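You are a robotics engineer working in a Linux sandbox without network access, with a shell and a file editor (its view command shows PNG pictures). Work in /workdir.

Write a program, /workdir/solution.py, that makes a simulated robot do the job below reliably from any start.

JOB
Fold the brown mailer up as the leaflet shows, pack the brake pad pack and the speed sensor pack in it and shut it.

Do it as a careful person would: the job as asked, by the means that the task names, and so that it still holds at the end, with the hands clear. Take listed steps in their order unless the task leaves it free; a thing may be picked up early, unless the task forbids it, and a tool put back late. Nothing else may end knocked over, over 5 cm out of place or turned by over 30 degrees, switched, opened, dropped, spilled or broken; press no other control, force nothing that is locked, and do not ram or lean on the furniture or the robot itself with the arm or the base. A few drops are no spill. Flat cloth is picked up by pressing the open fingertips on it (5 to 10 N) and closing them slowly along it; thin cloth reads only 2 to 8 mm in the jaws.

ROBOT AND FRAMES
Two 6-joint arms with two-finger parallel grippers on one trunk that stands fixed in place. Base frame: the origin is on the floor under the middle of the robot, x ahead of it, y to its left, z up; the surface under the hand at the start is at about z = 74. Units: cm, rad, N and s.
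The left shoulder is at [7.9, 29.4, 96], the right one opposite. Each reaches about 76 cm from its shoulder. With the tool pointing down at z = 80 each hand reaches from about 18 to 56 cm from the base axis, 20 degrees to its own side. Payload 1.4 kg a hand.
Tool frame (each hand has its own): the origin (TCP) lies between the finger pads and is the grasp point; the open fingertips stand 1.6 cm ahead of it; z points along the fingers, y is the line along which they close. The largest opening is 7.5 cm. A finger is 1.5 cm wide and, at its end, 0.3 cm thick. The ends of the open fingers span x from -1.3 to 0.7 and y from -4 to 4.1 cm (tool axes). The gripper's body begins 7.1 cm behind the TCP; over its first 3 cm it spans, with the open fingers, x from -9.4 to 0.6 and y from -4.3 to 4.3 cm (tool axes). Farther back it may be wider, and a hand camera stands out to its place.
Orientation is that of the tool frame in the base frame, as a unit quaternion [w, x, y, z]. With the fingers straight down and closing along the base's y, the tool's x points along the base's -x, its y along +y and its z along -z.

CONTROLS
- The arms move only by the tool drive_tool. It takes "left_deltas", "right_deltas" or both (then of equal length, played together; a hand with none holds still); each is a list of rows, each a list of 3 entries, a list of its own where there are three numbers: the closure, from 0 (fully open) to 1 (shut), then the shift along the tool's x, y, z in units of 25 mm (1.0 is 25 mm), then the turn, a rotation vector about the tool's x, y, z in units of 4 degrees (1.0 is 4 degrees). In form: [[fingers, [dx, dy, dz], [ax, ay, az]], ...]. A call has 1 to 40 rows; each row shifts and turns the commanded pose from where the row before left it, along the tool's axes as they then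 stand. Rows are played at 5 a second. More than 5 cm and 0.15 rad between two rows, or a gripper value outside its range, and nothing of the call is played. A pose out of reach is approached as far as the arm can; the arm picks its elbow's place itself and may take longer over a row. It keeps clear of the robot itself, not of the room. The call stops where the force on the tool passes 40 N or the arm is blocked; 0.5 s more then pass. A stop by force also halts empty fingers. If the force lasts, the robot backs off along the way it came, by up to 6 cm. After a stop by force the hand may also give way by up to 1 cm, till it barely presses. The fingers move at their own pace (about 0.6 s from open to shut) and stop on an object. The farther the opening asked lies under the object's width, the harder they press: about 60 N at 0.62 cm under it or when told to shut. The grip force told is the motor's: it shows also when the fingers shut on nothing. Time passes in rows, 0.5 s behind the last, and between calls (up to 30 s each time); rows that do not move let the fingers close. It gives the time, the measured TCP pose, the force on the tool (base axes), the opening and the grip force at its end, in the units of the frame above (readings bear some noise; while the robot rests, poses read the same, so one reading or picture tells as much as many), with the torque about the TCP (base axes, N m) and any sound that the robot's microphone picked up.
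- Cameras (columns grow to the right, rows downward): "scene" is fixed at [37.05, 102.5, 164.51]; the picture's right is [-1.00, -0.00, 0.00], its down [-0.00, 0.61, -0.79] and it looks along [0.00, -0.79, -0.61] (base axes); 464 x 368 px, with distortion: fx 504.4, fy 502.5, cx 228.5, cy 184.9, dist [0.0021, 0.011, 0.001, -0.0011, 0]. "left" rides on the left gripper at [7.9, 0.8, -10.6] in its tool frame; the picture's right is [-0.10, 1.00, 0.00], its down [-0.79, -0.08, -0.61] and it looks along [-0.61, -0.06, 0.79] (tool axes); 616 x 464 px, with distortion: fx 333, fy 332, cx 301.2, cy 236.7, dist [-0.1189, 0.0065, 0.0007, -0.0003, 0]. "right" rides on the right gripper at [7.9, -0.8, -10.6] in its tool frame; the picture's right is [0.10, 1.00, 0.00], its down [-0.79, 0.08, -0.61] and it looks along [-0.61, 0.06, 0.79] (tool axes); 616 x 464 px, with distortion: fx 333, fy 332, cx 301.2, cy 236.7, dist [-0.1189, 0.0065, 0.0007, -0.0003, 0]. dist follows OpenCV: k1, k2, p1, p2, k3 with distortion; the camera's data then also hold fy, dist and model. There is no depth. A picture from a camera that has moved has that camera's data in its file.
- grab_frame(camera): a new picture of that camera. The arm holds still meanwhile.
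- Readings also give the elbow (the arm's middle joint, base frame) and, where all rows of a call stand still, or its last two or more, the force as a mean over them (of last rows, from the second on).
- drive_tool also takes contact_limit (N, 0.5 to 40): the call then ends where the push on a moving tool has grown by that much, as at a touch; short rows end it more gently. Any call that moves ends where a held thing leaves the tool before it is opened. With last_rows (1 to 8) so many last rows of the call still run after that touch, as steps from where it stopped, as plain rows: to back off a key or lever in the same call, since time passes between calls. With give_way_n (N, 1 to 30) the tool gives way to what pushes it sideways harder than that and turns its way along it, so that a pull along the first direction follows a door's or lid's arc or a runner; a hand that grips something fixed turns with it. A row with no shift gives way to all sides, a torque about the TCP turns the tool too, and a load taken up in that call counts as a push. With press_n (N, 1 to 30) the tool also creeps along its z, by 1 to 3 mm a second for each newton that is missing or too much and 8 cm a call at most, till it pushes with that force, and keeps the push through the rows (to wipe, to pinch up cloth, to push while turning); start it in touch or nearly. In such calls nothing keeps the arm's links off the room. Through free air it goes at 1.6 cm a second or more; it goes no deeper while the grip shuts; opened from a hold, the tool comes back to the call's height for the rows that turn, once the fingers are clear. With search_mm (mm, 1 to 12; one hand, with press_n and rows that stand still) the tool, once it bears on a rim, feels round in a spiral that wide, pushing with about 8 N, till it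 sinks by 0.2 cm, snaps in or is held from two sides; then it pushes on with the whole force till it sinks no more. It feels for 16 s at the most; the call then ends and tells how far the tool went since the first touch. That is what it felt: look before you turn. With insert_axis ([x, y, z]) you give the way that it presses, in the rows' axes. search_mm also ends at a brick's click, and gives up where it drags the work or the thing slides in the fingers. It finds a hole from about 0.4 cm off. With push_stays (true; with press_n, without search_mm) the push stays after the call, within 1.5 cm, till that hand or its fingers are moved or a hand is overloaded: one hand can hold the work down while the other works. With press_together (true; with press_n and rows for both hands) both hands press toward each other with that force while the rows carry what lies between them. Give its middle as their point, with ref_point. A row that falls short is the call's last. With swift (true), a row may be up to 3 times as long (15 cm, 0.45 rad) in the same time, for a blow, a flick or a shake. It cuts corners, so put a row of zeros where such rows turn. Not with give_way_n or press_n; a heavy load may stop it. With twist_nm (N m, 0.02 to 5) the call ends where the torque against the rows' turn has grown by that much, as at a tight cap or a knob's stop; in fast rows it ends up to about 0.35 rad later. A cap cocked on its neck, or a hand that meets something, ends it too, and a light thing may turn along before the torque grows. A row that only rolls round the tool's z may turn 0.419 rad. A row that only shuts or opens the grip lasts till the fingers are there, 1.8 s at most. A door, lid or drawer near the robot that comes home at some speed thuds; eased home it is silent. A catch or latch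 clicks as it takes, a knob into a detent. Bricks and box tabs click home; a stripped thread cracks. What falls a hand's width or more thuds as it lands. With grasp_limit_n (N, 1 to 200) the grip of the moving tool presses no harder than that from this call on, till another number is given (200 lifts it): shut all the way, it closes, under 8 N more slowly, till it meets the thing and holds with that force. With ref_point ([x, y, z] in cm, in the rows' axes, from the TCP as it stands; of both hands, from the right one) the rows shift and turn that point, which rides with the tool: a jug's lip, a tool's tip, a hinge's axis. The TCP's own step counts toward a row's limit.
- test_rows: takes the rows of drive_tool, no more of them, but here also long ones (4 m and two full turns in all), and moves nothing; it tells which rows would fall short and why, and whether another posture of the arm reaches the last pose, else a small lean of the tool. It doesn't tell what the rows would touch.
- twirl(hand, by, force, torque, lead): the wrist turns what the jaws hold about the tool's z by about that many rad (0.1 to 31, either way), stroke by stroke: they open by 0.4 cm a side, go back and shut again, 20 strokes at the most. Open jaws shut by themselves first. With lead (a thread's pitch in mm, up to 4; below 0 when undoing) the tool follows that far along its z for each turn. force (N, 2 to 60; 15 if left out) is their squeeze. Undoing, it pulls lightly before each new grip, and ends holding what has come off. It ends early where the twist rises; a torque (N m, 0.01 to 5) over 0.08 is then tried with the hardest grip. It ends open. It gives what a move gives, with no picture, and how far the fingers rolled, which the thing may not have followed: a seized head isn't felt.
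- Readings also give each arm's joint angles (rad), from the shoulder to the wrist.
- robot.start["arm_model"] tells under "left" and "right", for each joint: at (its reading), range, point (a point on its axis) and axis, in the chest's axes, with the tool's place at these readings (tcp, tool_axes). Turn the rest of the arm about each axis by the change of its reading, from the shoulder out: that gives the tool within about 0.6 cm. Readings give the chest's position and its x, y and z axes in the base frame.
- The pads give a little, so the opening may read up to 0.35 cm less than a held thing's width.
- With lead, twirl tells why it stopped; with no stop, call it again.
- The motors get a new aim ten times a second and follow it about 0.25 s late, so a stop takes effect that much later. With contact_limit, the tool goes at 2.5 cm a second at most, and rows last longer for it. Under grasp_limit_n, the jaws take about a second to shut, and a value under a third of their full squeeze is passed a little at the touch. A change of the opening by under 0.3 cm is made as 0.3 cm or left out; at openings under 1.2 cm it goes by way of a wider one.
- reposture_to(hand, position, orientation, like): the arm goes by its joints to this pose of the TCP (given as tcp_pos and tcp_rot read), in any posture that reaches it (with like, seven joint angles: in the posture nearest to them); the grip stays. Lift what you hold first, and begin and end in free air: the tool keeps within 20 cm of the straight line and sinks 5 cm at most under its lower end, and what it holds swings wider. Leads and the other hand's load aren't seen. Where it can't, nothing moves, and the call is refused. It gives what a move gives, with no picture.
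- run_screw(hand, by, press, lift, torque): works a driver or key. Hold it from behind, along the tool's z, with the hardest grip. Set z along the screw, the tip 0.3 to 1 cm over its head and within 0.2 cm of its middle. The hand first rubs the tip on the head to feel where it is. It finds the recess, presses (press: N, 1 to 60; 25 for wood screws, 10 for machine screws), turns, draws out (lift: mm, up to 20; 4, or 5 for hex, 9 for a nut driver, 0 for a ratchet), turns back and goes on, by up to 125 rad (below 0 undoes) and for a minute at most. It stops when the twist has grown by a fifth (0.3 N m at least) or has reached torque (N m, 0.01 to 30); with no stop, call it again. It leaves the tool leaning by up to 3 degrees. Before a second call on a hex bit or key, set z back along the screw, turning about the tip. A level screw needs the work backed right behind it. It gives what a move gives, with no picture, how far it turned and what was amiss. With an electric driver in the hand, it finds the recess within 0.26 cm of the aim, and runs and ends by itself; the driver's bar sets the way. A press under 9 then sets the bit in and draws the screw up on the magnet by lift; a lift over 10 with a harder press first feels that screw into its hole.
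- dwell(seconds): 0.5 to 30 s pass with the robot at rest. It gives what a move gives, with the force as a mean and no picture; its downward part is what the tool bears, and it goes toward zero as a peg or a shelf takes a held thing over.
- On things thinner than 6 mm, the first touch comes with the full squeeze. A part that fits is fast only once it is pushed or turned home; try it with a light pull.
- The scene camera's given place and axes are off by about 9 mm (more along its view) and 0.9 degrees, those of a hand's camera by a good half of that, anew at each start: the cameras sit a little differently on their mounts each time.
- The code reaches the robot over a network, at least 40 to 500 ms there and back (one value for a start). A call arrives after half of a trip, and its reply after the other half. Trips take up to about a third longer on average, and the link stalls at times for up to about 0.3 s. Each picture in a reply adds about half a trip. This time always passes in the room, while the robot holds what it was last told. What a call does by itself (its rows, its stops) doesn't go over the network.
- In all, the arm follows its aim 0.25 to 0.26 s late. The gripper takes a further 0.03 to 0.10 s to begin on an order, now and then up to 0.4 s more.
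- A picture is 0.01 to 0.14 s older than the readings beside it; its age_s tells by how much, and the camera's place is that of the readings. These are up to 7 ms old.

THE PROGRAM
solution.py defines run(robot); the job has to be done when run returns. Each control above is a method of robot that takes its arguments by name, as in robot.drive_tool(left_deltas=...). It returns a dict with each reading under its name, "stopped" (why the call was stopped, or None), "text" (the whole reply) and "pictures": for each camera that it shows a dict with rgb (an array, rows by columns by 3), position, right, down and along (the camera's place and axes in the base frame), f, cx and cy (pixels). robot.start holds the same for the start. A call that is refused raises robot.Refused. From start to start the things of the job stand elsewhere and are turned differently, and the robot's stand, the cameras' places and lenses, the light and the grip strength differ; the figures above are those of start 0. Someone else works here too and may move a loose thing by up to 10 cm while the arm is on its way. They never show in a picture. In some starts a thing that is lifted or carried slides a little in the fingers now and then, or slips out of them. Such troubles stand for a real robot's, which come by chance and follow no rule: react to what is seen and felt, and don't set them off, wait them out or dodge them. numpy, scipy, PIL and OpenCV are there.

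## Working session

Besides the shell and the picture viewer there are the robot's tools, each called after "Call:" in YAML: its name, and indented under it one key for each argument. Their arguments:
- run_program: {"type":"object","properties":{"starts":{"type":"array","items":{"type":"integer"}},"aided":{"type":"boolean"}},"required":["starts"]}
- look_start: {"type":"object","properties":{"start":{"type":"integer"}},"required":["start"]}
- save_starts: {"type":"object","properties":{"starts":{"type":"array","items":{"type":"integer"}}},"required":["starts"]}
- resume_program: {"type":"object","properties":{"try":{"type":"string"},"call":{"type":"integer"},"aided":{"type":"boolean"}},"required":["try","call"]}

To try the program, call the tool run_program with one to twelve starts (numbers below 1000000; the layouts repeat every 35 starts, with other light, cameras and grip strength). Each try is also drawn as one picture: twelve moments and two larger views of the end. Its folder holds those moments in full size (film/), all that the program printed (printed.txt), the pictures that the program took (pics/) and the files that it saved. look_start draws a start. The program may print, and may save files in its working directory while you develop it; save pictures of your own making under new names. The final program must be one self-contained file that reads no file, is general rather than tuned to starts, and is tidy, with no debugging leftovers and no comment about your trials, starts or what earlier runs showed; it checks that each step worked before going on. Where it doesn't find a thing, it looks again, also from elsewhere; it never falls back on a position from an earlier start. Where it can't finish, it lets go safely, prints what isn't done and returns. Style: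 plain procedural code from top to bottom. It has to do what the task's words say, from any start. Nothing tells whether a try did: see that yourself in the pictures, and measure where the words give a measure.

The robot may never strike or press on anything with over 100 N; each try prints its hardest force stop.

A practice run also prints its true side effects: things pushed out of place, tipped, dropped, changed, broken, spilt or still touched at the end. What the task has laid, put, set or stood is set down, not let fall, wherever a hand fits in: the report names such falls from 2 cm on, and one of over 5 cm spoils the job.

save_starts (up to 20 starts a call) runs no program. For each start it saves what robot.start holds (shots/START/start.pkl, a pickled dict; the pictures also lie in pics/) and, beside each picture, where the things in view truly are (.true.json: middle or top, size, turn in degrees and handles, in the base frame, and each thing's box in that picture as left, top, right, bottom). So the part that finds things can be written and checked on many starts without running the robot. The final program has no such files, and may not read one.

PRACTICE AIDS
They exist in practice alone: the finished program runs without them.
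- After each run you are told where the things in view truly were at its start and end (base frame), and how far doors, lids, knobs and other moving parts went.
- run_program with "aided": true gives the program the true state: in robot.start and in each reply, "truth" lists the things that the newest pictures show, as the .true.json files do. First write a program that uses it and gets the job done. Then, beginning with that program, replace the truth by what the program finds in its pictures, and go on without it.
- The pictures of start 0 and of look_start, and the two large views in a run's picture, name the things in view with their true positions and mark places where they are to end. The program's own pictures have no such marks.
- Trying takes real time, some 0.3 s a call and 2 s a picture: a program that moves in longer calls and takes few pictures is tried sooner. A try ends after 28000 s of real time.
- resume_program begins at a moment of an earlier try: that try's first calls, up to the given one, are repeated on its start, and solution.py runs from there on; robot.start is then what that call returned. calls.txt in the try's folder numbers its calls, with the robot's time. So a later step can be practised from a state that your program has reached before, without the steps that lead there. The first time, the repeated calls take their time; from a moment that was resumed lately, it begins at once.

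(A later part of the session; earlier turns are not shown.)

Call:
run_program:
  starts: [1015,1016,1017,1018,1019,1020,1021,1022,1023,1024]
  aided: false

```text
start 1015: the program ran to its end; ended at 1454 s after 684 calls; force stops 0; side effects: none; picture: runs/140_start1015/film.png
truly, at the start (base frame, cm): brown mailer middle [40.3, 8.5, 74.1], turned 168.0 degrees; brake pad pack middle [36.1, 30.3, 74.8], turned 172.0 degrees; brown mailer inside top [40.3, 8.1, 74.3], turned 168.0 degrees; speed sensor pack middle [41.0, -34.0, 74.8], turned -33.0 degrees; brown mailer right front ear middle [30.8, 19.0, 74.1], turned to -0.0 degrees (shut 90.0, open 0.0); brown mailer front wall middle [42.1, 16.8, 74.1], turned to 0.0 degrees (shut 90.0, open 0.0); brown mailer right outer wall middle [28.3, 10.9, 74.1], turned to -0.0 degrees (shut 90.0, open 0.0); brown mailer right wall top middle [25.2, 11.6, 74.1], turned to -0.0 degrees (shut 90.0, open 0.0); brown mailer right lid wing middle [26.8, -6.1, 74.1], turned to 0.0 degrees (shut 90.0, open 0.0); brown mailer right inner wall middle [22.1, 12.2, 74.1], turned to 0.0 degrees (shut 90.0, open 0.0); brown mailer right back ear middle [27.4, 2.5, 74.1], turned to 0.0 degrees (shut 90.0, open 0.0); brown mailer lid middle [36.9, -8.1, 74.1], turned to -0.0 degrees (shut 90.0, open 0.0); brown mailer tuck flap middle [35.3, -16.0, 74.1], turned to -0.0 degrees (shut 90.0, open 0.0); brown mailer left front ear middle [53.3, 14.4, 74.1], turned to -0.0 degrees (shut 90.0, open 0.0); brown mailer back wall middle [38.6, 0.1, 74.1], turned to -0.0 degrees (shut 90.0, open 0.0); brown mailer left outer wall middle [52.3, 6.0, 74.1], turned to -0.0 degrees (shut 90.0, open 0.0)
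truly, at the end (base frame, cm): brown mailer left wall top middle [40.3, 9.1, 80.0], turned to 81.5 degrees (shut 90.0, open 0.0); brown mailer right wall top middle [39.8, -8.9, 80.0], turned to 83.2 degrees (shut 90.0, open 0.0); brown mailer left outer wall middle [40.3, 9.5, 77.1], turned to 89.6 degrees (shut 90.0, open 0.0); brown mailer left lid wing middle [40.3, 8.2, 77.7], turned to 93.3 degrees (shut 90.0, open 0.0); brown mailer left inner wall middle [40.3, 8.8, 77.2], turned to 97.8 degrees (shut 90.0, open 0.0); brown mailer right outer wall middle [39.7, -9.2, 77.1], turned to 89.6 degrees (shut 90.0, open 0.0); brown mailer right lid wing middle [39.8, -8.0, 77.7], turned to 91.9 degrees (shut 90.0, open 0.0); brown mailer right inner wall middle [39.8, -8.5, 77.2], turned to 96.1 degrees (shut 90.0, open 0.0); brown mailer lid middle [40.1, 0.1, 79.8], turned to 90.2 degrees (shut 90.0, open 0.0); brown mailer tuck flap middle [34.7, 0.3, 77.2], turned to 89.4 degrees (shut 90.0, open 0.0); brown mailer front wall middle [34.4, 0.3, 77.0], turned to 89.4 degrees (shut 90.0, open 0.0); brown mailer back wall middle [45.6, -0.1, 77.1], turned to 90.9 degrees (shut 90.0, open 0.0)
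truly, parts that move: brown mailer right front ear turns from 90 (shut) to 0 (open) degrees: -0 at the start, -21 to 172 on the way, 89.5 at the end; brown mailer front wall turns from 90 (shut) to 0 (open) degrees: 0 at the start, -9.2 to 146 on the way, 89.4 at the end; brown mailer right outer wall turns from 90 (shut) to 0 (open) degrees: -0 at the start, -1.8 to 90.5 on the way, 89.6 at the end; brown mailer right wall top turns from 90 (shut) to 0 (open) degrees: -0 at the start, -0.6 to 99.1 on the way, 83.2 at the end; brown mailer right lid wing turns from 90 (shut) to 0 (open) degrees: 0 at the start, 0 to 161.1 on the way, 91.9 at the end; brown mailer right inner wall turns from 90 (shut) to 0 (open) degrees: 0 at the start, -0.4 to 108.6 on the way, 96.1 at the end; brown mailer right back ear turns from 90 (shut) to 0 (open) degrees: 0 at the start, -0.3 to 153.5 on the way, 89.5 at the end; brown mailer lid turns from 90 (shut) to 0 (open) degrees: -0 at the start, -3.2 to 91.5 on the way, 90.2 at the end

start 1016: the program ran to its end; ended at 1405 s after 737 calls; force stops 1, the hardest at 40 N; side effects: none; picture: runs/140_start1016/film.png
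truly, at the start (base frame, cm): brown mailer middle [49.8, -9.5, 74.1], turned -114.0 degrees; brake pad pack middle [40.8, 19.3, 74.8], turned -9.0 degrees; brown mailer inside top [50.2, -9.7, 74.3], turned -114.0 degrees; speed sensor pack middle [54.4, -38.2, 74.8], turned 180.0 degrees; brown mailer right front ear middle [37.5, -16.5, 74.1], turned to -0.0 degrees (shut 90.0, open 0.0); brown mailer right inner wall middle [42.2, -26.5, 74.1], turned to 0.0 degrees (shut 90.0, open 0.0); brown mailer right wall top middle [43.5, -23.6, 74.1], turned to 0.0 degrees (shut 90.0, open 0.0); brown mailer right outer wall middle [44.8, -20.7, 74.1], turned to -0.0 degrees (shut 90.0, open 0.0); brown mailer right back ear middle [52.8, -23.4, 74.1], turned to 0.0 degrees (shut 90.0, open 0.0); brown mailer front wall middle [42.1, -6.0, 74.1], turned to 0.0 degrees (shut 90.0, open 0.0); brown mailer left front ear middle [46.9, 4.4, 74.1], turned to -0.0 degrees (shut 90.0, open 0.0); brown mailer back wall middle [57.7, -13.0, 74.1], turned to -0.0 degrees (shut 90.0, open 0.0); brown mailer right lid wing middle [61.2, -25.9, 74.1], turned to 0.0 degrees (shut 90.0, open 0.0); brown mailer left outer wall middle [54.9, 1.7, 74.1], turned to -0.0 degrees (shut 90.0, open 0.0); brown mailer left wall top middle [56.2, 4.6, 74.1], turned to 0.0 degrees (shut 90.0, open 0.0); brown mailer left inner wall middle [57.5, 7.5, 74.1], turned to 0.0 degrees (shut 90.0, open 0.0)
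truly, at the end (base frame, cm): brown mailer left wall top middle [40.4, 9.1, 80.0], turned to 80.9 degrees (shut 90.0, open 0.0); brown mailer right wall top middle [40.9, -8.9, 80.0], turned to 83.3 degrees (shut 90.0, open 0.0); brown mailer left outer wall middle [40.4, 9.4, 77.1], turned to 89.6 degrees (shut 90.0, open 0.0); brown mailer right outer wall middle [40.9, -9.3, 77.1], turned to 89.6 degrees (shut 90.0, open 0.0); brown mailer left inner wall middle [40.4, 8.7, 77.2], turned to 98.4 degrees (shut 90.0, open 0.0); brown mailer left lid wing middle [40.4, 8.2, 77.7], turned to 92.6 degrees (shut 90.0, open 0.0); brown mailer right inner wall middle [40.9, -8.6, 77.2], turned to 95.9 degrees (shut 90.0, open 0.0); brown mailer right lid wing middle [40.9, -8.0, 77.7], turned to 93.4 degrees (shut 90.0, open 0.0); brown mailer lid middle [40.7, 0.1, 79.8], turned to 90.8 degrees (shut 90.0, open 0.0); brown mailer tuck flap middle [35.3, -0.1, 77.1], turned to 88.8 degrees (shut 90.0, open 0.0); brown mailer front wall middle [35.0, -0.1, 77.0], turned to 89.4 degrees (shut 90.0, open 0.0); brown mailer back wall middle [46.2, 0.2, 77.1], turned to 91.0 degrees (shut 90.0, open 0.0)
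truly, parts that move: brown mailer right front ear turns from 90 (shut) to 0 (open) degrees: -0 at the start, -23.5 to 172 on the way, 89.5 at the end; brown mailer right inner wall turns from 90 (shut) to 0 (open) degrees: 0 at the start, 0 to 99.3 on the way, 95.9 at the end; brown mailer right wall top turns from 90 (shut) to 0 (open) degrees: 0 at the start, 0 to 99.2 on the way, 83.3 at the end; brown mailer right outer wall turns from 90 (shut) to 0 (open) degrees: -0 at the start, -0.6 to 90.5 on the way, 89.6 at the end; brown mailer right back ear turns from 90 (shut) to 0 (open) degrees: 0 at the start, -0.3 to 152.9 on the way, 89.5 at the end; brown mailer front wall turns from 90 (shut) to 0 (open) degrees: 0 at the start, -9.7 to 146.6 on the way, 89.4 at the end; brown mailer left front ear turns from 90 (shut) to 0 (open) degrees: -0 at the start, -23.5 to 172 on the way, 89.5 at the end; brown mailer back wall turns from 90 (shut) to 0 (open) degrees: -0 at the start, -0.1 to 134.9 on the way, 91 at the end
lock a side wall: the left hand was held up

start 1017: the program ran to its end; ended at 385 s after 192 calls; force stops 1, the hardest at 40 N; side effects: none; picture: runs/140_start1017/film.png
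truly, at the start (base frame, cm): brown mailer middle [52.5, -7.0, 74.1], turned 73.0 degrees; brake pad pack middle [43.0, 28.3, 74.8], turned -77.0 degrees; brown mailer inside top [52.1, -6.9, 74.3], turned 73.0 degrees; speed sensor pack middle [32.5, -28.8, 74.8], turned -44.0 degrees; brown mailer left lid wing middle [33.1, -11.8, 74.1], turned to 0.0 degrees (shut 90.0, open 0.0); brown mailer right lid wing middle [39.3, 7.9, 74.1], turned to 0.0 degrees (shut 90.0, open 0.0); brown mailer tuck flap middle [28.6, 0.4, 74.1], turned to -0.0 degrees (shut 90.0, open 0.0); brown mailer left back ear middle [41.0, -15.5, 74.1], turned to 0.0 degrees (shut 90.0, open 0.0); brown mailer lid middle [36.3, -2.0, 74.1], turned to -0.0 degrees (shut 90.0, open 0.0); brown mailer back wall middle [44.3, -4.5, 74.1], turned to -0.0 degrees (shut 90.0, open 0.0); brown mailer right back ear middle [47.9, 6.4, 74.1], turned to 0.0 degrees (shut 90.0, open 0.0); brown mailer left outer wall middle [48.8, -18.7, 74.1], turned to -0.0 degrees (shut 90.0, open 0.0); brown mailer left wall top middle [47.8, -21.8, 74.1], turned to 0.0 degrees (shut 90.0, open 0.0); brown mailer left inner wall middle [46.9, -24.8, 74.1], turned to 0.0 degrees (shut 90.0, open 0.0); brown mailer right outer wall middle [56.1, 4.7, 74.1], turned to -0.0 degrees (shut 90.0, open 0.0); brown mailer right wall top middle [57.1, 7.7, 74.1], turned to 0.0 degrees (shut 90.0, open 0.0)
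truly, at the end (base frame, cm): brown mailer middle [33.6, 8.1, 79.1], turned 37.0 degrees; brake pad pack middle [39.6, 42.0, 74.8], turned -161.0 degrees; brown mailer inside top [33.4, 8.4, 78.8], turned 37.0 degrees; speed sensor pack middle [40.0, -41.7, 74.8], turned -19.0 degrees; brown mailer right front ear middle [45.2, 11.8, 86.5], turned to 0.0 degrees (shut 90.0, open 0.0); brown mailer right outer wall middle [43.4, 15.4, 79.1], turned to -0.0 degrees (shut 90.0, open 0.0); brown mailer front wall middle [36.0, 4.8, 86.6], turned to 1.1 degrees (shut 90.0, open 0.0); brown mailer right wall top middle [46.0, 17.4, 79.2], turned to -0.0 degrees (shut 90.0, open 0.0); brown mailer right inner wall middle [48.6, 19.3, 79.2], turned to -0.0 degrees (shut 90.0, open 0.0); brown mailer right lid wing middle [33.4, 25.6, 74.2], turned to 0.6 degrees (shut 90.0, open 0.0); brown mailer lid middle [25.2, 19.3, 74.2], turned to 0.2 degrees (shut 90.0, open 0.0); brown mailer back wall middle [30.2, 12.6, 74.2], turned to 61.1 degrees (shut 90.0, open 0.0); brown mailer tuck flap middle [20.4, 25.8, 74.2], turned to 0.2 degrees (shut 90.0, open 0.0); brown mailer left front ear middle [26.8, -2.0, 86.5], turned to 0.0 degrees (shut 90.0, open 0.0); brown mailer left outer wall middle [23.8, 0.7, 79.1], turned to -0.9 degrees (shut 90.0, open 0.0); brown mailer left lid wing middle [16.9, 13.2, 74.2], turned to 0.7 degrees (shut 90.0, open 0.0)
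truly, parts that move: brown mailer left lid wing turns from 90 (shut) to 0 (open) degrees: 0 at the start, 0 to 0.7 on the way, 0.7 at the end; brown mailer right lid wing turns from 90 (shut) to 0 (open) degrees: 0 at the start, 0 to 0.6 on the way, 0.6 at the end; brown mailer tuck flap turns from 90 (shut) to 0 (open) degrees: -0 at the start, -0 to 0.2 on the way, 0.2 at the end; brown mailer left back ear turns from 90 (shut) to 0 (open) degrees: 0 at the start, 0 to 1 on the way, 1 at the end; brown mailer lid turns from 90 (shut) to 0 (open) degrees: -0 at the start, -0 to 1.5 on the way, 0.2 at the end; brown mailer back wall turns from 90 (shut) to 0 (open) degrees: -0 at the start, -0 to 127.9 on the way, 61.1 at the end; brown mailer right back ear turns from 90 (shut) to 0 (open) degrees: 0 at the start, -0.2 to 1.3 on the way, 1 at the end; brown mailer left outer wall turns from 90 (shut) to 0 (open) degrees: -0 at the start, -0.9 to 2.1 on the way, -0.9 at the end
set the speed sensor pack aside: the fingers did not close on the pack
raise the front and back walls: the right hand was held up
Stopped: the mailer is not to be seen. Not done: fold front and back, fold ears, fold sides, pack both, fold lid, shut lid.

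start 1018: the program ran to its end; ended at 1442 s after 740 calls; force stops 0; side effects: none; picture: runs/140_start1018/film.png
truly, at the start (base frame, cm): brown mailer middle [45.9, -7.3, 74.1], turned 99.0 degrees; brake pad pack middle [37.6, 42.4, 74.8], turned -130.0 degrees; brown mailer inside top [45.5, -7.4, 74.3], turned 99.0 degrees; speed sensor pack middle [32.6, -32.7, 74.8], turned -109.0 degrees; brown mailer left lid wing middle [30.7, -20.2, 74.1], turned to 0.0 degrees (shut 90.0, open 0.0); brown mailer lid middle [29.2, -10.0, 74.1], turned to -0.0 degrees (shut 90.0, open 0.0); brown mailer tuck flap middle [21.2, -11.3, 74.1], turned to -0.0 degrees (shut 90.0, open 0.0); brown mailer back wall middle [37.4, -8.7, 74.1], turned to -0.0 degrees (shut 90.0, open 0.0); brown mailer left back ear middle [39.4, -20.0, 74.1], turned to 0.0 degrees (shut 90.0, open 0.0); brown mailer right lid wing middle [27.5, 0.2, 74.1], turned to 0.0 degrees (shut 90.0, open 0.0); brown mailer left outer wall middle [47.8, -19.4, 74.1], turned to -0.0 degrees (shut 90.0, open 0.0); brown mailer right back ear middle [35.8, 2.7, 74.1], turned to 0.0 degrees (shut 90.0, open 0.0); brown mailer left wall top middle [48.3, -22.6, 74.1], turned to 0.0 degrees (shut 90.0, open 0.0); brown mailer left inner wall middle [48.8, -25.8, 74.1], turned to 0.0 degrees (shut 90.0, open 0.0); brown mailer right outer wall middle [44.0, 4.8, 74.1], turned to -0.0 degrees (shut 90.0, open 0.0); folded riding shorts middle [33.8, 79.0, 76.4], turned -89.0 degrees
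truly, at the end (base frame, cm): brown mailer right wall top middle [40.1, -8.3, 80.0], turned to 82.2 degrees (shut 90.0, open 0.0); brown mailer left wall top middle [40.2, 9.8, 80.0], turned to 80.5 degrees (shut 90.0, open 0.0); brown mailer right outer wall middle [40.1, -8.6, 77.1], turned to 89.6 degrees (shut 90.0, open 0.0); brown mailer left outer wall middle [40.2, 10.1, 77.1], turned to 89.6 degrees (shut 90.0, open 0.0); brown mailer right inner wall middle [40.1, -7.9, 77.2], turned to 97.1 degrees (shut 90.0, open 0.0); brown mailer right lid wing middle [40.1, -7.4, 77.6], turned to 92.2 degrees (shut 90.0, open 0.0); brown mailer left inner wall middle [40.2, 9.4, 77.2], turned to 98.7 degrees (shut 90.0, open 0.0); brown mailer left lid wing middle [40.2, 8.9, 77.6], turned to 91.0 degrees (shut 90.0, open 0.0); brown mailer lid middle [40.2, 0.8, 79.7], turned to 91.1 degrees (shut 90.0, open 0.0); brown mailer tuck flap middle [34.7, 0.8, 77.0], turned to 88.4 degrees (shut 90.0, open 0.0); brown mailer front wall middle [34.4, 0.8, 77.0], turned to 89.3 degrees (shut 90.0, open 0.0); brown mailer back wall middle [45.7, 0.7, 77.1], turned to 91.1 degrees (shut 90.0, open 0.0)
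truly, parts that move: brown mailer left lid wing turns from 90 (shut) to 0 (open) degrees: 0 at the start, 0 to 160.7 on the way, 91 at the end; brown mailer lid turns from 90 (shut) to 0 (open) degrees: -0 at the start, -3.3 to 91.3 on the way, 91.1 at the end; brown mailer tuck flap turns from 90 (shut) to 0 (open) degrees: -0 at the start, -0.9 to 144.6 on the way, 88.4 at the end; brown mailer back wall turns from 90 (shut) to 0 (open) degrees: -0 at the start, -0 to 134 on the way, 91.1 at the end; brown mailer left back ear turns from 90 (shut) to 0 (open) degrees: 0 at the start, 0 to 160.3 on the way, 89.5 at the end; brown mailer right lid wing turns from 90 (shut) to 0 (open) degrees: 0 at the start, 0 to 162.3 on the way, 92.2 at the end; brown mailer left outer wall turns from 90 (shut) to 0 (open) degrees: -0 at the start, -0.3 to 90.5 on the way, 89.6 at the end; brown mailer right back ear turns from 90 (shut) to 0 (open) degrees: 0 at the start, -0.2 to 149.7 on the way, 89.5 at the end
lock a side wall: the right hand was held up

start 1019: the program ran to its end; ended at 1492 s after 715 calls; force stops 0; side effects: none; picture: runs/140_start1019/film.png
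truly, at the start (base frame, cm): brown mailer middle [45.1, -20.3, 74.1], turned 153.0 degrees; brake pad pack middle [61.9, -4.9, 74.8], turned -6.0 degrees; brown mailer inside top [45.0, -20.6, 74.3], turned 153.0 degrees; speed sensor pack middle [31.7, -59.2, 74.8], turned -96.0 degrees; brown mailer tuck flap middle [33.9, -42.5, 74.1], turned to -0.0 degrees (shut 90.0, open 0.0); brown mailer right lid wing middle [28.2, -30.8, 74.1], turned to 0.0 degrees (shut 90.0, open 0.0); brown mailer lid middle [37.5, -35.4, 74.1], turned to -0.0 degrees (shut 90.0, open 0.0); brown mailer right back ear middle [31.1, -22.6, 74.1], turned to 0.0 degrees (shut 90.0, open 0.0); brown mailer back wall middle [41.3, -27.9, 74.1], turned to -0.0 degrees (shut 90.0, open 0.0); brown mailer left lid wing middle [46.7, -40.1, 74.1], turned to 0.0 degrees (shut 90.0, open 0.0); brown mailer left back ear middle [51.6, -33.0, 74.1], turned to 0.0 degrees (shut 90.0, open 0.0); brown mailer right outer wall middle [34.2, -14.7, 74.1], turned to -0.0 degrees (shut 90.0, open 0.0); brown mailer right wall top middle [31.3, -13.3, 74.1], turned to -0.0 degrees (shut 90.0, open 0.0); brown mailer right inner wall middle [28.5, -11.8, 74.1], turned to -0.0 degrees (shut 90.0, open 0.0); brown mailer left outer wall middle [56.1, -25.8, 74.1], turned to -0.0 degrees (shut 90.0, open 0.0); brown mailer left wall top middle [59.0, -27.3, 74.1], turned to 0.0 degrees (shut 90.0, open 0.0)
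truly, at the end (base frame, cm): brown mailer right wall top middle [41.5, -15.5, 80.0], turned to 82.9 degrees (shut 90.0, open 0.0); brown mailer right outer wall middle [41.4, -15.8, 77.1], turned to 89.6 degrees (shut 90.0, open 0.0); brown mailer right lid wing middle [41.6, -14.7, 77.6], turned to 90.8 degrees (shut 90.0, open 0.0); brown mailer right inner wall middle [41.5, -15.1, 77.2], turned to 96.3 degrees (shut 90.0, open 0.0); brown mailer left wall top middle [43.1, 2.5, 80.0], turned to 81.4 degrees (shut 90.0, open 0.0); brown mailer lid middle [42.3, -6.5, 79.7], turned to 91.3 degrees (shut 90.0, open 0.0); brown mailer left outer wall middle [43.1, 2.8, 77.1], turned to 89.6 degrees (shut 90.0, open 0.0); brown mailer left inner wall middle [43.1, 2.1, 77.2], turned to 97.8 degrees (shut 90.0, open 0.0); brown mailer left lid wing middle [43.1, 1.6, 77.6], turned to 90.3 degrees (shut 90.0, open 0.0); brown mailer front wall middle [36.6, -6.0, 77.0], turned to 89.4 degrees (shut 90.0, open 0.0); brown mailer tuck flap middle [36.9, -6.0, 77.0], turned to 88.3 degrees (shut 90.0, open 0.0); brown mailer back wall middle [47.9, -7.0, 77.1], turned to 91.0 degrees (shut 90.0, open 0.0); leaflet middle [70.9, -52.5, 87.3], turned -142.0 degrees
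truly, parts that move: brown mailer tuck flap turns from 90 (shut) to 0 (open) degrees: -0 at the start, -0.6 to 138.2 on the way, 88.3 at the end; brown mailer right lid wing turns from 90 (shut) to 0 (open) degrees: 0 at the start, 0 to 160.4 on the way, 90.8 at the end; brown mailer lid turns from 90 (shut) to 0 (open) degrees: -0 at the start, -3.5 to 91.5 on the way, 91.3 at the end; brown mailer right back ear turns from 90 (shut) to 0 (open) degrees: 0 at the start, -0.1 to 158.1 on the way, 89.5 at the end; brown mailer back wall turns from 90 (shut) to 0 (open) degrees: -0 at the start, -0 to 136 on the way, 91 at the end; brown mailer left lid wing turns from 90 (shut) to 0 (open) degrees: 0 at the start, 0 to 160.1 on the way, 90.3 at the end; brown mailer left back ear turns from 90 (shut) to 0 (open) degrees: 0 at the start, -0.4 to 157.2 on the way, 89.5 at the end; brown mailer right outer wall turns from 90 (shut) to 0 (open) degrees: -0 at the start, -1.2 to 90.5 on the way, 89.6 at the end

start 1020: the program ran to its end; ended at 1354 s after 682 calls; force stops 0; side effects: none; picture: runs/140_start1020/film.png
truly, at the start (base frame, cm): brown mailer middle [48.9, -6.0, 74.1], turned -7.0 degrees; brake pad pack middle [33.6, 19.2, 74.8], turned -171.0 degrees; brown mailer inside top [49.0, -5.6, 74.3], turned -7.0 degrees; speed sensor pack middle [41.5, -25.2, 74.8], turned 113.0 degrees; brown mailer left lid wing middle [40.6, 12.1, 74.1], turned to 0.0 degrees (shut 90.0, open 0.0); brown mailer left back ear middle [38.5, 3.7, 74.1], turned to 0.0 degrees (shut 90.0, open 0.0); brown mailer left front ear middle [36.5, -13.0, 74.1], turned to -0.0 degrees (shut 90.0, open 0.0); brown mailer left inner wall middle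 [30.4, -3.9, 74.1], turned to 0.0 degrees (shut 90.0, open 0.0); brown mailer left wall top middle [33.5, -4.2, 74.1], turned to 0.0 degrees (shut 90.0, open 0.0); brown mailer left outer wall middle [36.7, -4.6, 74.1], turned to -0.0 degrees (shut 90.0, open 0.0); brown mailer lid middle [50.9, 10.8, 74.1], turned to -0.0 degrees (shut 90.0, open 0.0); brown mailer tuck flap middle [51.8, 18.8, 74.1], turned to -0.0 degrees (shut 90.0, open 0.0); brown mailer back wall middle [49.9, 2.5, 74.1], turned to -0.0 degrees (shut 90.0, open 0.0); brown mailer front wall middle [47.9, -14.5, 74.1], turned to 0.0 degrees (shut 90.0, open 0.0); brown mailer right lid wing middle [61.1, 9.8, 74.1], turned to 0.0 degrees (shut 90.0, open 0.0); brown mailer right front ear middle [59.4, -15.7, 74.1], turned to -0.0 degrees (shut 90.0, open 0.0)
truly, at the end (base frame, cm): brown mailer left wall top middle [40.4, 7.9, 80.0], turned to 82.8 degrees (shut 90.0, open 0.0); brown mailer right wall top middle [39.4, -10.1, 80.0], turned to 82.0 degrees (shut 90.0, open 0.0); brown mailer left outer wall middle [40.4, 8.3, 77.1], turned to 89.6 degrees (shut 90.0, open 0.0); brown mailer right outer wall middle [39.4, -10.4, 77.1], turned to 89.6 degrees (shut 90.0, open 0.0); brown mailer left inner wall middle [40.4, 7.6, 77.2], turned to 96.5 degrees (shut 90.0, open 0.0); brown mailer left lid wing middle [40.4, 7.1, 77.6], turned to 91.2 degrees (shut 90.0, open 0.0); brown mailer right inner wall middle [39.4, -9.7, 77.2], turned to 97.2 degrees (shut 90.0, open 0.0); brown mailer right lid wing middle [39.5, -9.2, 77.6], turned to 91.6 degrees (shut 90.0, open 0.0); brown mailer lid middle [40.0, -1.1, 79.7], turned to 91.4 degrees (shut 90.0, open 0.0); brown mailer front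 wall middle [34.2, -0.8, 77.0], turned to 89.4 degrees (shut 90.0, open 0.0); brown mailer tuck flap middle [34.5, -0.8, 76.9], turned to 88.2 degrees (shut 90.0, open 0.0); brown mailer back wall middle [45.5, -1.4, 77.1], turned to 91.0 degrees (shut 90.0, open 0.0)
truly, parts that move: brown mailer left lid wing turns from 90 (shut) to 0 (open) degrees: 0 at the start, 0 to 160.9 on the way, 91.2 at the end; brown mailer left back ear turns from 90 (shut) to 0 (open) degrees: 0 at the start, -0.1 to 157.2 on the way, 89.5 at the end; brown mailer left front ear turns from 90 (shut) to 0 (open) degrees: -0 at the start, -22 to 167.7 on the way, 89.5 at the end; brown mailer left inner wall turns from 90 (shut) to 0 (open) degrees: 0 at the start, 0 to 104.9 on the way, 96.5 at the end; brown mailer left wall top turns from 90 (shut) to 0 (open) degrees: 0 at the start, 0 to 99.5 on the way, 82.8 at the end; brown mailer left outer wall turns from 90 (shut) to 0 (open) degrees: -0 at the start, -1.6 to 90.5 on the way, 89.6 at the end; brown mailer lid turns from 90 (shut) to 0 (open) degrees: -0 at the start, -3 to 91.5 on the way, 91.4 at the end; brown mailer tuck flap turns from 90 (shut) to 0 (open) degrees: -0 at the start, -1.2 to 141.5 on the way, 88.2 at the end
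set the brake pad pack aside: the fingers did not close on the pack

start 1021: the program ran to its end; ended at 1306 s after 697 calls; force stops 0; side effects: none; picture: runs/140_start1021/film.png
truly, at the start (base frame, cm): brown mailer middle [43.7, -11.3, 74.1], turned -117.0 degrees; brake pad pack middle [55.3, 14.2, 74.8], turned -55.0 degrees; brown mailer inside top [44.1, -11.5, 74.3], turned -117.0 degrees; speed sensor pack middle [52.9, -39.2, 74.8], turned 157.0 degrees; brown mailer right inner wall middle [35.2, -27.9, 74.1], turned to 0.0 degrees (shut 90.0, open 0.0); folded riding shorts middle [48.8, 69.0, 76.4], turned -89.0 degrees; brown mailer right wall top middle [36.7, -25.1, 74.1], turned to 0.0 degrees (shut 90.0, open 0.0); folded riding shorts middle [48.1, 69.3, 74.8], turned -91.0 degrees; brown mailer right outer wall middle [38.2, -22.2, 74.1], turned to -0.0 degrees (shut 90.0, open 0.0); brown mailer right back ear middle [46.0, -25.3, 74.1], turned to 0.0 degrees (shut 90.0, open 0.0)
truly, at the end (base frame, cm): brown mailer left wall top middle [39.7, 9.4, 80.0], turned to 82.3 degrees (shut 90.0, open 0.0); brown mailer right wall top middle [40.2, -8.7, 80.0], turned to 81.4 degrees (shut 90.0, open 0.0); brown mailer left outer wall middle [39.7, 9.7, 77.1], turned to 89.6 degrees (shut 90.0, open 0.0); brown mailer left inner wall middle [39.7, 9.0, 77.2], turned to 96.9 degrees (shut 90.0, open 0.0); brown mailer left lid wing middle [39.8, 8.4, 77.6], turned to 92.3 degrees (shut 90.0, open 0.0); brown mailer right outer wall middle [40.2, -9.0, 77.1], turned to 89.6 degrees (shut 90.0, open 0.0); brown mailer right inner wall middle [40.2, -8.3, 77.2], turned to 97.8 degrees (shut 90.0, open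 0.0); brown mailer right lid wing middle [40.3, -7.8, 77.6], turned to 91.3 degrees (shut 90.0, open 0.0); brown mailer lid middle [40.0, 0.3, 79.7], turned to 91.2 degrees (shut 90.0, open 0.0); brown mailer tuck flap middle [34.6, 0.2, 77.0], turned to 88.4 degrees (shut 90.0, open 0.0); brown mailer front wall middle [34.3, 0.2, 77.0], turned to 89.4 degrees (shut 90.0, open 0.0); brown mailer back wall middle [45.6, 0.5, 77.1], turned to 91.1 degrees (shut 90.0, open 0.0)
truly, parts that move: brown mailer right inner wall turns from 90 (shut) to 0 (open) degrees: 0 at the start, 0 to 110.8 on the way, 97.8 at the end; brown mailer right wall top turns from 90 (shut) to 0 (open) degrees: 0 at the start, -1.2 to 98.4 on the way, 81.4 at the end; brown mailer right outer wall turns from 90 (shut) to 0 (open) degrees: -0 at the start, -1.1 to 90.5 on the way, 89.6 at the end; brown mailer right back ear turns from 90 (shut) to 0 (open) degrees: 0 at the start, -0.3 to 148.3 on the way, 89.5 at the end; brown mailer left front ear turns from 90 (shut) to 0 (open) degrees: -0 at the start, -14.4 to 164.9 on the way, 89.5 at the end; brown mailer front wall turns from 90 (shut) to 0 (open) degrees: 0 at the start, -9.8 to 143.2 on the way, 89.4 at the end; brown mailer left outer wall turns from 90 (shut) to 0 (open) degrees: -0 at the start, -1.5 to 90.4 on the way, 89.6 at the end; brown mailer left wall top turns from 90 (shut) to 0 (open) degrees: 0 at the start, 0 to 99.6 on the way, 82.3 at the end

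start 1022: the program ran to its end; ended at 1335 s after 683 calls; force stops 0; side effects: none; picture: runs/140_start1022/film.png
truly, at the start (base frame, cm): brown mailer middle [30.7, -22.2, 74.1], turned -129.0 degrees; brake pad pack middle [58.4, -17.5, 74.8], turned -28.0 degrees; brown mailer inside top [31.0, -22.4, 74.3], turned -129.0 degrees; speed sensor pack middle [24.6, -50.2, 74.8], turned -131.0 degrees; brown mailer right back ear middle [30.1, -36.4, 74.1], turned to 0.0 degrees (shut 90.0, open 0.0); brown mailer right lid wing middle [37.5, -40.9, 74.1], turned to 0.0 degrees (shut 90.0, open 0.0); brown mailer right outer wall middle [23.0, -31.7, 74.1], turned to -0.0 degrees (shut 90.0, open 0.0); brown mailer back wall middle [37.4, -27.5, 74.1], turned to -0.0 degrees (shut 90.0, open 0.0); brown mailer right wall top middle [21.0, -34.3, 74.1], turned to 0.0 degrees (shut 90.0, open 0.0); brown mailer lid middle [43.9, -32.8, 74.1], turned to -0.0 degrees (shut 90.0, open 0.0); brown mailer right inner wall middle [19.0, -36.7, 74.1], turned to 0.0 degrees (shut 90.0, open 0.0); brown mailer right front ear middle [16.9, -25.9, 74.1], turned to -0.0 degrees (shut 90.0, open 0.0); brown mailer tuck flap middle [50.2, -37.8, 74.1], turned to -0.0 degrees (shut 90.0, open 0.0); brown mailer front wall middle [24.0, -16.8, 74.1], turned to 0.0 degrees (shut 90.0, open 0.0); brown mailer left back ear middle [44.4, -18.5, 74.1], turned to 0.0 degrees (shut 90.0, open 0.0); brown mailer left lid wing middle [50.4, -24.8, 74.1], turned to 0.0 degrees (shut 90.0, open 0.0)
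truly, at the end (base frame, cm): brown mailer right wall top middle [40.5, -14.8, 80.0], turned to 82.9 degrees (shut 90.0, open 0.0); brown mailer right outer wall middle [40.5, -15.2, 77.1], turned to 89.6 degrees (shut 90.0, open 0.0); brown mailer right lid wing middle [40.7, -13.9, 77.6], turned to 93.3 degrees (shut 90.0, open 0.0); brown mailer right inner wall middle [40.6, -14.4, 77.2], turned to 96.3 degrees (shut 90.0, open 0.0); brown mailer left wall top middle [42.3, 3.1, 80.0], turned to 80.4 degrees (shut 90.0, open 0.0); brown mailer left outer wall middle [42.3, 3.5, 77.1], turned to 89.6 degrees (shut 90.0, open 0.0); brown mailer lid middle [41.4, -5.8, 79.7], turned to 91.3 degrees (shut 90.0, open 0.0); brown mailer left inner wall middle [42.2, 2.8, 77.2], turned to 98.8 degrees (shut 90.0, open 0.0); brown mailer left lid wing middle [42.2, 2.3, 77.6], turned to 90.4 degrees (shut 90.0, open 0.0); brown mailer front wall middle [35.7, -5.3, 77.0], turned to 89.3 degrees (shut 90.0, open 0.0); brown mailer tuck flap middle [36.0, -5.3, 76.9], turned to 88.3 degrees (shut 90.0, open 0.0); brown mailer back wall middle [47.0, -6.4, 77.1], turned to 91.1 degrees (shut 90.0, open 0.0); leaflet middle [67.4, -43.6, 87.3], turned -120.0 degrees
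truly, parts that move: brown mailer right back ear turns from 90 (shut) to 0 (open) degrees: 0 at the start, -0.1 to 156.9 on the way, 89.5 at the end; brown mailer right lid wing turns from 90 (shut) to 0 (open) degrees: 0 at the start, 0 to 164.8 on the way, 93.3 at the end; brown mailer right outer wall turns from 90 (shut) to 0 (open) degrees: -0 at the start, -1.4 to 90.5 on the way, 89.6 at the end; brown mailer back wall turns from 90 (shut) to 0 (open) degrees: -0 at the start, -0 to 135.4 on the way, 91.1 at the end; brown mailer right wall top turns from 90 (shut) to 0 (open) degrees: 0 at the start, 0 to 98.9 on the way, 82.9 at the end; brown mailer lid turns from 90 (shut) to 0 (open) degrees: -0 at the start, -3.5 to 91.3 on the way, 91.3 at the end; brown mailer right inner wall turns from 90 (shut) to 0 (open) degrees: 0 at the start, 0 to 108.5 on the way, 96.3 at the end; brown mailer right front ear turns from 90 (shut) to 0 (open) degrees: -0 at the start, -22.2 to 172 on the way, 89.5 at the end

start 1023: the program ran to its end; ended at 1225 s after 673 calls; force stops 0; side effects: none; picture: runs/140_start1023/film.png
truly, at the start (base frame, cm): brown mailer middle [48.6, 2.2, 74.1], turned -58.0 degrees; brake pad pack middle [48.8, 26.4, 74.8], turned 90.0 degrees; brown mailer inside top [49.0, 2.4, 74.3], turned -58.0 degrees; speed sensor pack middle [52.7, -37.0, 74.8], turned -38.0 degrees; brown mailer left inner wall middle [38.8, 18.1, 74.1], turned to 0.0 degrees (shut 90.0, open 0.0); brown mailer left wall top middle [40.5, 15.4, 74.1], turned to 0.0 degrees (shut 90.0, open 0.0)
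truly, at the end (base frame, cm): brown mailer right wall top middle [43.8, -8.8, 80.0], turned to 81.4 degrees (shut 90.0, open 0.0); brown mailer left wall top middle [44.6, 9.2, 80.0], turned to 80.5 degrees (shut 90.0, open 0.0); brown mailer right outer wall middle [43.8, -9.1, 77.1], turned to 89.6 degrees (shut 90.0, open 0.0); brown mailer right lid wing middle [43.8, -8.0, 77.7], turned to 89.7 degrees (shut 90.0, open 0.0); brown mailer right inner wall middle [43.8, -8.4, 77.2], turned to 97.8 degrees (shut 90.0, open 0.0); brown mailer left outer wall middle [44.6, 9.5, 77.1], turned to 89.6 degrees (shut 90.0, open 0.0); brown mailer left lid wing middle [44.5, 8.4, 77.7], turned to 88.9 degrees (shut 90.0, open 0.0); brown mailer left inner wall middle [44.6, 8.8, 77.2], turned to 98.6 degrees (shut 90.0, open 0.0); brown mailer lid middle [44.2, 0.2, 79.9], turned to 89.9 degrees (shut 90.0, open 0.0); brown mailer tuck flap middle [38.8, 0.4, 77.2], turned to 89.7 degrees (shut 90.0, open 0.0); brown mailer front wall middle [38.5, 0.4, 77.0], turned to 89.4 degrees (shut 90.0, open 0.0); brown mailer back wall middle [49.8, 0.0, 77.1], turned to 91.0 degrees (shut 90.0, open 0.0)
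truly, parts that move: brown mailer left inner wall turns from 90 (shut) to 0 (open) degrees: 0 at the start, 0 to 110.6 on the way, 98.6 at the end; brown mailer left wall top turns from 90 (shut) to 0 (open) degrees: 0 at the start, 0 to 99.4 on the way, 80.5 at the end; brown mailer left front ear turns from 90 (shut) to 0 (open) degrees: -0 at the start, -15.3 to 170.8 on the way, 89.5 at the end; brown mailer left outer wall turns from 90 (shut) to 0 (open) degrees: -0 at the start, -0.9 to 90.5 on the way, 89.6 at the end; brown mailer front wall turns from 90 (shut) to 0 (open) degrees: 0 at the start, -9.1 to 143.6 on the way, 89.4 at the end; brown mailer left back ear turns from 90 (shut) to 0 (open) degrees: 0 at the start, -0.1 to 157 on the way, 89.5 at the end; brown mailer back wall turns from 90 (shut) to 0 (open) degrees: -0 at the start, -0 to 135.1 on the way, 91 at the end; brown mailer right front ear turns from 90 (shut) to 0 (open) degrees: -0 at the start, -15.3 to 172 on the way, 89.5 at the end

start 1024: the program ran to its end; ended at 1353 s after 713 calls; force stops 0; side effects: none; picture: runs/140_start1024/film.png
truly, at the start (base frame, cm): brown mailer middle [40.2, 9.8, 74.1], turned 155.0 degrees; brake pad pack middle [37.3, 33.0, 74.8], turned 123.0 degrees; brown mailer inside top [40.0, 9.4, 74.3], turned 155.0 degrees; speed sensor pack middle [52.8, -28.7, 74.8], turned 91.0 degrees; brown mailer right outer wall middle [29.1, 15.0, 74.1], turned to -0.0 degrees (shut 90.0, open 0.0); brown mailer right wall top middle [26.2, 16.4, 74.1], turned to 0.0 degrees (shut 90.0, open 0.0); brown mailer right inner wall middle [23.3, 17.7, 74.1], turned to 0.0 degrees (shut 90.0, open 0.0); brown mailer right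 front ear middle [33.4, 22.3, 74.1], turned to -0.0 degrees (shut 90.0, open 0.0); brown mailer right back ear middle [26.2, 7.1, 74.1], turned to 0.0 degrees (shut 90.0, open 0.0); brown mailer front wall middle [43.8, 17.5, 74.1], turned to 0.0 degrees (shut 90.0, open 0.0); brown mailer back wall middle [36.6, 2.0, 74.1], turned to -0.0 degrees (shut 90.0, open 0.0); brown mailer right lid wing middle [23.6, -1.2, 74.1], turned to 0.0 degrees (shut 90.0, open 0.0); brown mailer lid middle [33.0, -5.5, 74.1], turned to -0.0 degrees (shut 90.0, open 0.0); brown mailer left outer wall middle [51.3, 4.6, 74.1], turned to -0.0 degrees (shut 90.0, open 0.0); brown mailer left front ear middle [54.2, 12.6, 74.1], turned to -0.0 degrees (shut 90.0, open 0.0); brown mailer left back ear middle [47.0, -2.7, 74.1], turned to 0.0 degrees (shut 90.0, open 0.0)
truly, at the end (base frame, cm): brown mailer right wall top middle [38.3, -10.0, 80.0], turned to 83.1 degrees (shut 90.0, open 0.0); brown mailer left wall top middle [39.4, 8.0, 80.0], turned to 85.9 degrees (shut 90.0, open 0.0); brown mailer left outer wall middle [39.5, 8.3, 77.1], turned to 89.5 degrees (shut 90.0, open 0.0); brown mailer right outer wall middle [38.2, -10.3, 77.1], turned to 89.6 degrees (shut 90.0, open 0.0); brown mailer left lid wing middle [39.4, 7.2, 77.6], turned to 90.3 degrees (shut 90.0, open 0.0); brown mailer right lid wing middle [38.4, -9.1, 77.6], turned to 92.3 degrees (shut 90.0, open 0.0); brown mailer right inner wall middle [38.3, -9.6, 77.2], turned to 96.1 degrees (shut 90.0, open 0.0); brown mailer left inner wall middle [39.4, 7.6, 77.1], turned to 93.4 degrees (shut 90.0, open 0.0); brown mailer lid middle [38.9, -1.0, 79.7], turned to 91.1 degrees (shut 90.0, open 0.0); brown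 mailer back wall middle [44.4, -1.4, 77.1], turned to 91.0 degrees (shut 90.0, open 0.0); brown mailer front wall middle [33.2, -0.6, 77.0], turned to 89.4 degrees (shut 90.0, open 0.0); brown mailer tuck flap middle [33.5, -0.7, 77.0], turned to 88.4 degrees (shut 90.0, open 0.0)
truly, parts that move: brown mailer right outer wall turns from 90 (shut) to 0 (open) degrees: -0 at the start, -1.6 to 90.5 on the way, 89.6 at the end; brown mailer right wall top turns from 90 (shut) to 0 (open) degrees: 0 at the start, -0.2 to 99.4 on the way, 83.1 at the end; brown mailer right inner wall turns from 90 (shut) to 0 (open) degrees: 0 at the start, -0.1 to 109 on the way, 96.1 at the end; brown mailer right front ear turns from 90 (shut) to 0 (open) degrees: -0 at the start, -22.4 to 168 on the way, 89.5 at the end; brown mailer right back ear turns from 90 (shut) to 0 (open) degrees: 0 at the start, 0 to 153.9 on the way, 89.5 at the end; brown mailer front wall turns from 90 (shut) to 0 (open) degrees: 0 at the start, -9.7 to 146.2 on the way, 89.4 at the end; brown mailer back wall turns from 90 (shut) to 0 (open) degrees: -0 at the start, -0 to 134.7 on the way, 91 at the end; brown mailer right lid wing turns from 90 (shut) to 0 (open) degrees: 0 at the start, 0 to 163 on the way, 92.3 at the end
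shut the lid: the right hand was held up
```

View /workdir/runs/140_start1017/film.png

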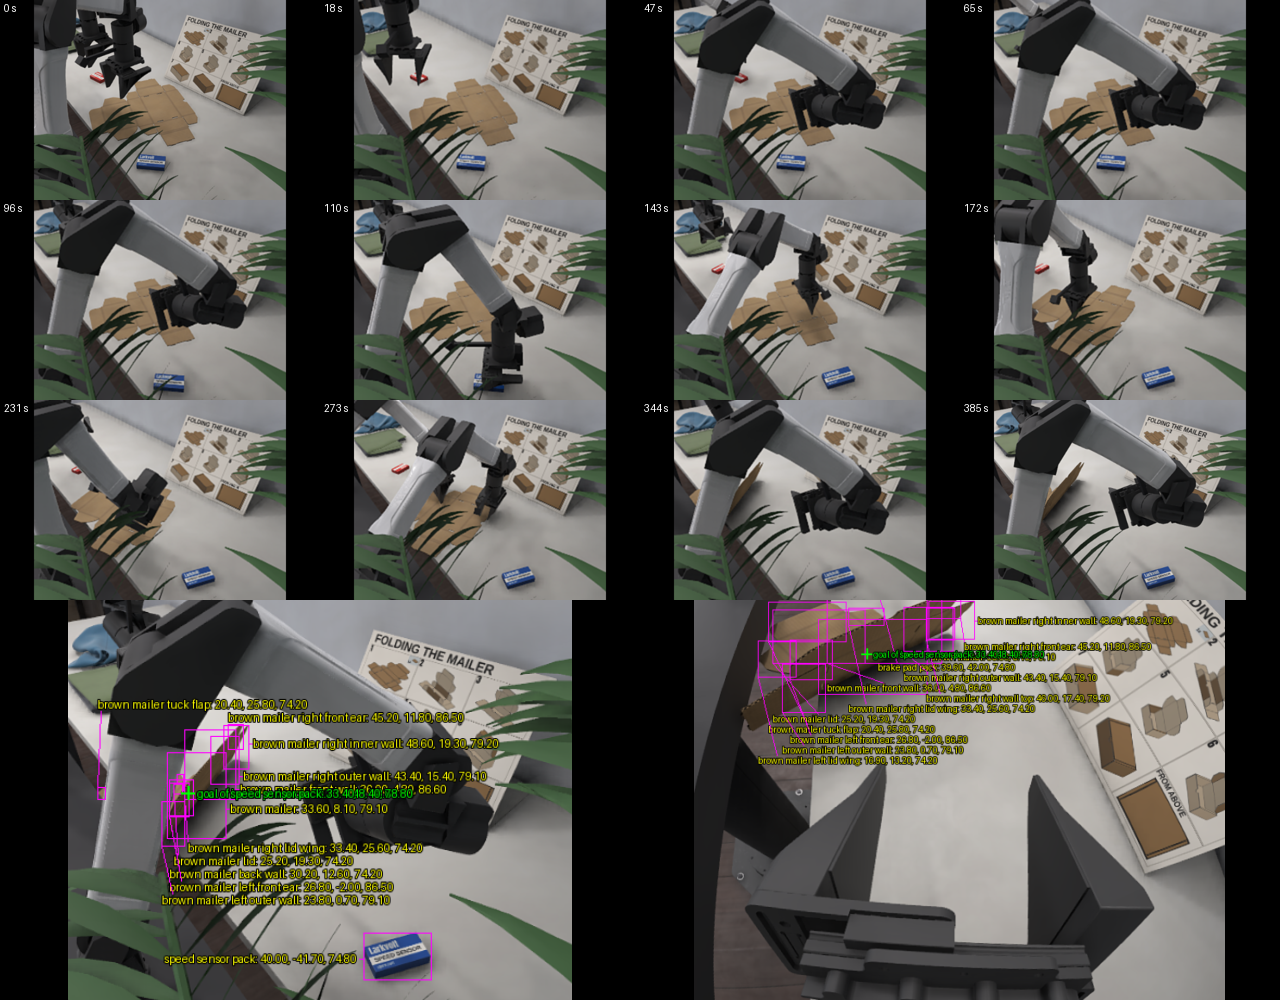

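```bash
cd /workdir && cp solution.py old/final_140.py && cp -r src old/src_140 && cat src/k_fold.py | sed -n 1,130p; tail -25 runs/140_start1017/calls.txt | cut -c1-260
```

```text
# ---------------------------------------------------------------- the front and the back wall

LIMIT = 118.0
FRONT_GRIP = [0, -7.8, MID]


def front_lift_way():
    """One pad presses against the front wall's edge and takes it up, about the back crease."""
    inward, gape = np.array([0, 1.0, 0]), 3.2
    edge, across = np.array([0, -11.37, 0]), inward * np.cos(0.2) + UP * np.sin(0.2)
    pad, more = edge + gape / 2 * across, dict(opening=gape, grip=ALL, under=("back", "base"), folds=FLAT)
    way = [stop(pad - 0.9 * inward + 3 * UP, **more), stop(pad - 0.6 * inward + 0.7 * UP, exact=0.12, **more),
           stop(pad - 0.6 * inward, step=0.3, **more), stop(pad - 0.6 * inward, force=-6 * UP, pause=0.2, **more),
           stop(pad, force=6 * inward - 4 * UP, step=0.2, pause=0.5, **more), stop(pad, force=12 * inward - 3 * UP, pause=0.5, **more)]
    for angle, push, lift in ((4, 12, 0.5), (8, 12, 1), (13, 12, 1.6), (20, 12, 2), (30, 12, 2), (41, 12, 2), (52, 12, 2),
                              (40, 6, 1), (28, 0, 0)):
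        more["folds"], force = dict(FLAT, base=angle, back=angle, front=4.3 * lift), turn("x", -angle) @ [0, push, lift]
        way.append(stop(on_panel("front", edge, more["folds"]) + pad - edge, force=force, step=0.4 + angle / 80, **more))
        if push == 12:
            way[-1].update(pause=0.2, near=2.0)
    way.append(stop(way[-1]["tip"] - 2 * inward + UP, **more))
    return way, straddles(across, range(-30, 31, 10))


def on_front(base, back, front, down=0.0, ahead=0.0, inward=0.0):
    """The stop of a hand that grips the front wall; it pushes down, round the back crease, and toward that crease."""
    return riding("front", FRONT_GRIP, {"base": base, "back": back, "front": front}, force=turn("x", -base) @ [0, inward, ahead] - down * UP,
                  grip=ALL, under=("back", "base"), step=1.2)


def walls_way(raised):
    """The raised front wall is gripped, swung over the back crease and back, and then folded over its own."""
    R, folds = turn("x", -max(35, raised)), {"base": raised, "back": raised, "front": 0.0}
    middle = on_panel("front", [0, -9.6, MID], dict(FLAT, **folds))
    more = dict(opening=5.0, under=("back", "base"), folds=folds)
    reach = [stop(middle - 4 * R[:, 1], R, **more), stop(middle + 1.8 * R[:, 1], R, exact=0.15, grip=ALL, **more)]
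    reach.append(dict(reach[-1], opening=0.0, rows=4, exact=0, pause=0.2))
    held = [on_front(a, a, f, 0, 1.5 + a / 40, 3 + a / 8) for a, f in ((20, 15), (40, 5), (60, 0), (76, 0)) if a > raised - 8]
    held = [dict(s, step=0.8) for s in held + [on_front(88, 88, 0, 15, 4.5)]]
    swing = [on_front(a, a, f, 15, push) for a, f, push in ((97, 5, 2), (108, 8, -1), (LIMIT, 8, -4))]
    swing += [on_front(100, 100, 0, 8), on_front(82, 82, 0, 4), on_front(66, 66, 0, 2), on_front(45, 66, 5), on_front(22, 66, 20),
              on_front(0, 66, 45, 4)] + [on_front(0, 66, a, 6) for a in (70, 95, LIMIT)]
    swing[2]["pause"] = swing[-1]["pause"] = 1.5
    return reach + held, swing + [on_front(0, 66, 92, 4), on_front(0, 66, 68)]


def plan_walls():
    """The plans for the swing, with the hand that holds the back wall down, and for the first lift; or None."""
    (lift, straddling), (held, swing) = front_lift_way(), walls_way(max(S["folds"]["base"], 18))
    plan = best_plan(held + swing, shifted(grips([0, 1], range(-40, 41, 10)), [(x, 0, 0, abs(x) / 30) for x in (-3, 0, 3)]),
                     holding_way(held), holds([(x, y, 0, abs(abs(x) - 3) / 30) for x in (-5, -3, 3, 5) for y in (8.4, 9.2)]))
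    first = plan and best_plan(lift, shifted(straddling, [(plan["other"]["shift"][0], 0, 0, 0)]), holding_way(lift),
                               [(plan["other"]["axes"], 0, plan["other"]["shift"])], hands=[plan["hand"]])
    return first and (plan, first)


def raise_walls():
    plans = plan_walls()
    if not plans:
        return carry_box(S["first"]) if S["folds"]["base"] > 25 else drag_blank(S["first"])
    plan, first = plans
    dev_plan(plan)
    hand, lift = plan["hand"], front_lift_way()[0]
    press(plan["other"], 20)
    for _ in range(4):
        if S["folds"]["base"] <= 9:
            approach(first, lift[0])
            if not move(hand, in_room(first, lift[1:])):
                let_go(hand, 3.3)
            S["folds"].update(base=18, back=18)
        travel(hand, in_room(plan, walls_way(S["folds"]["base"])[0])[0])
        if not observe({("base", "back"): range(0, 61, 3)}, 0.5):
            raise Hitch("the mailer is not where it was")
        if S["folds"]["base"] > 9:
            break
    else:
        raise Hitch("the front wall's edge does not come up")
    held, swing = walls_way(S["folds"]["base"])
    go(plan, held)
    S["folds"].update(held[-1]["folds"])
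    let_go(OTHER[hand])
    withdraw([OTHER[hand]])
    S["folds"].update(swing[-1]["folds"])
    go(plan, swing)
    let_go(hand, 4)


def over_front(front, height, **more):
    return riding("front", [0, FRONT_GRIP[1] - height, MID], {"front": front}, grip=("front",), **more)


def gripping_front(height=0.0):
    front = S["folds"]["front"]
    return [over_front(front, height + 6, opening=4), over_front(front, height, opening=4, exact=0.15), over_front(front, height, rows=4, pause=0.2)]


def carry_box(goal):
    """Takes the front wall and slides the mailer toward a pose, as far as one grip allows."""
    release()
    front, options = S["folds"]["front"], shifted(grips([0, 1], range(-40, 41, 10)), [(x, 0, 0, abs(x) / 30) for x in (-4, 0, 4)])
    for share in (1, 0.7, 0.5, 0.3):
        poses = passage(share * change_to(goal), 7)
        way = [over_front(front, 0.3, box=pose) for pose in poses[1:]] + [over_front(front, 0, box=poses[-1], exact=0.15)]
        way += [over_front(front, 0, box=poses[-1], opening=4, pause=0.2), over_front(front, 6, box=poses[-1], opening=4)]
        plan = best_plan(gripping_front() + way, options)
        if plan and plan["score"] > 0.3:
            break
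    if not plan:
        raise Hitch("no hand reaches the front wall")
    dev_plan(plan)
    follow(plan, gripping_front())
    S["box"] = poses[-1]
    go(plan, way)


def pushing(name, spot, angle, force=0.0, **more):
    """The stop of a closed fingertip on a panel's outer face."""
    s = riding(name, np.r_[spot, -0.35], {name: angle})
    return stop(s["tip"], force=force * s["R"][:, 2], folds={name: angle}, touch=(name,), **dict(dict(step=1.2), **more))


def overbend_front(side):
    """A fingertip presses the front wall far over, so that it springs back upright."""
    now, spot, out = S["folds"]["front"], [5.0 * side, -9.9], np.array([0, -1.0, 0])
    first, lead = pushing("front", spot, now)["tip"], {"front": max(now, 70)}
    way = [stop(first + 5 * out + 3 * UP, folds=lead), stop(first + 1.2 * out, folds=lead, touch=("front",))]
    way += [pushing("front", spot, a, f, step=0.8, exact=0.3, mend=2.5) for a, f in ((80, 0.5), (100, 1.5), (118, 2.5), (134, 3.5))]
    way += [pushing("front", spot, 150, 5, step=0.8, exact=0.2, mend=2.5), pushing("front", spot, 150, 5, pause=2)]
168 312.1 s drive_tool
169 313.6 s drive_tool
170 318.1 s drive_tool
171 320.4 s drive_tool
172 321.5 s drive_tool
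173 323.0 s drive_tool
174 324.5 s drive_tool
175 332.5 s drive_tool
176 332.6 s grab_frame
177 333.0 s grab_frame
178 343.6 s drive_tool
179 346.9 s drive_tool
180 347.1 s grab_frame
181 352.7 s drive_tool
182 352.9 s grab_frame
183 356.5 s drive_tool
184 356.7 s grab_frame
185 364.3 s drive_tool
186 371.7 s drive_tool
187 371.8 s grab_frame
188 377.5 s drive_tool
189 377.6 s grab_frame
190 381.7 s drive_tool
191 381.9 s grab_frame
192 385.3 s drive_tool
```

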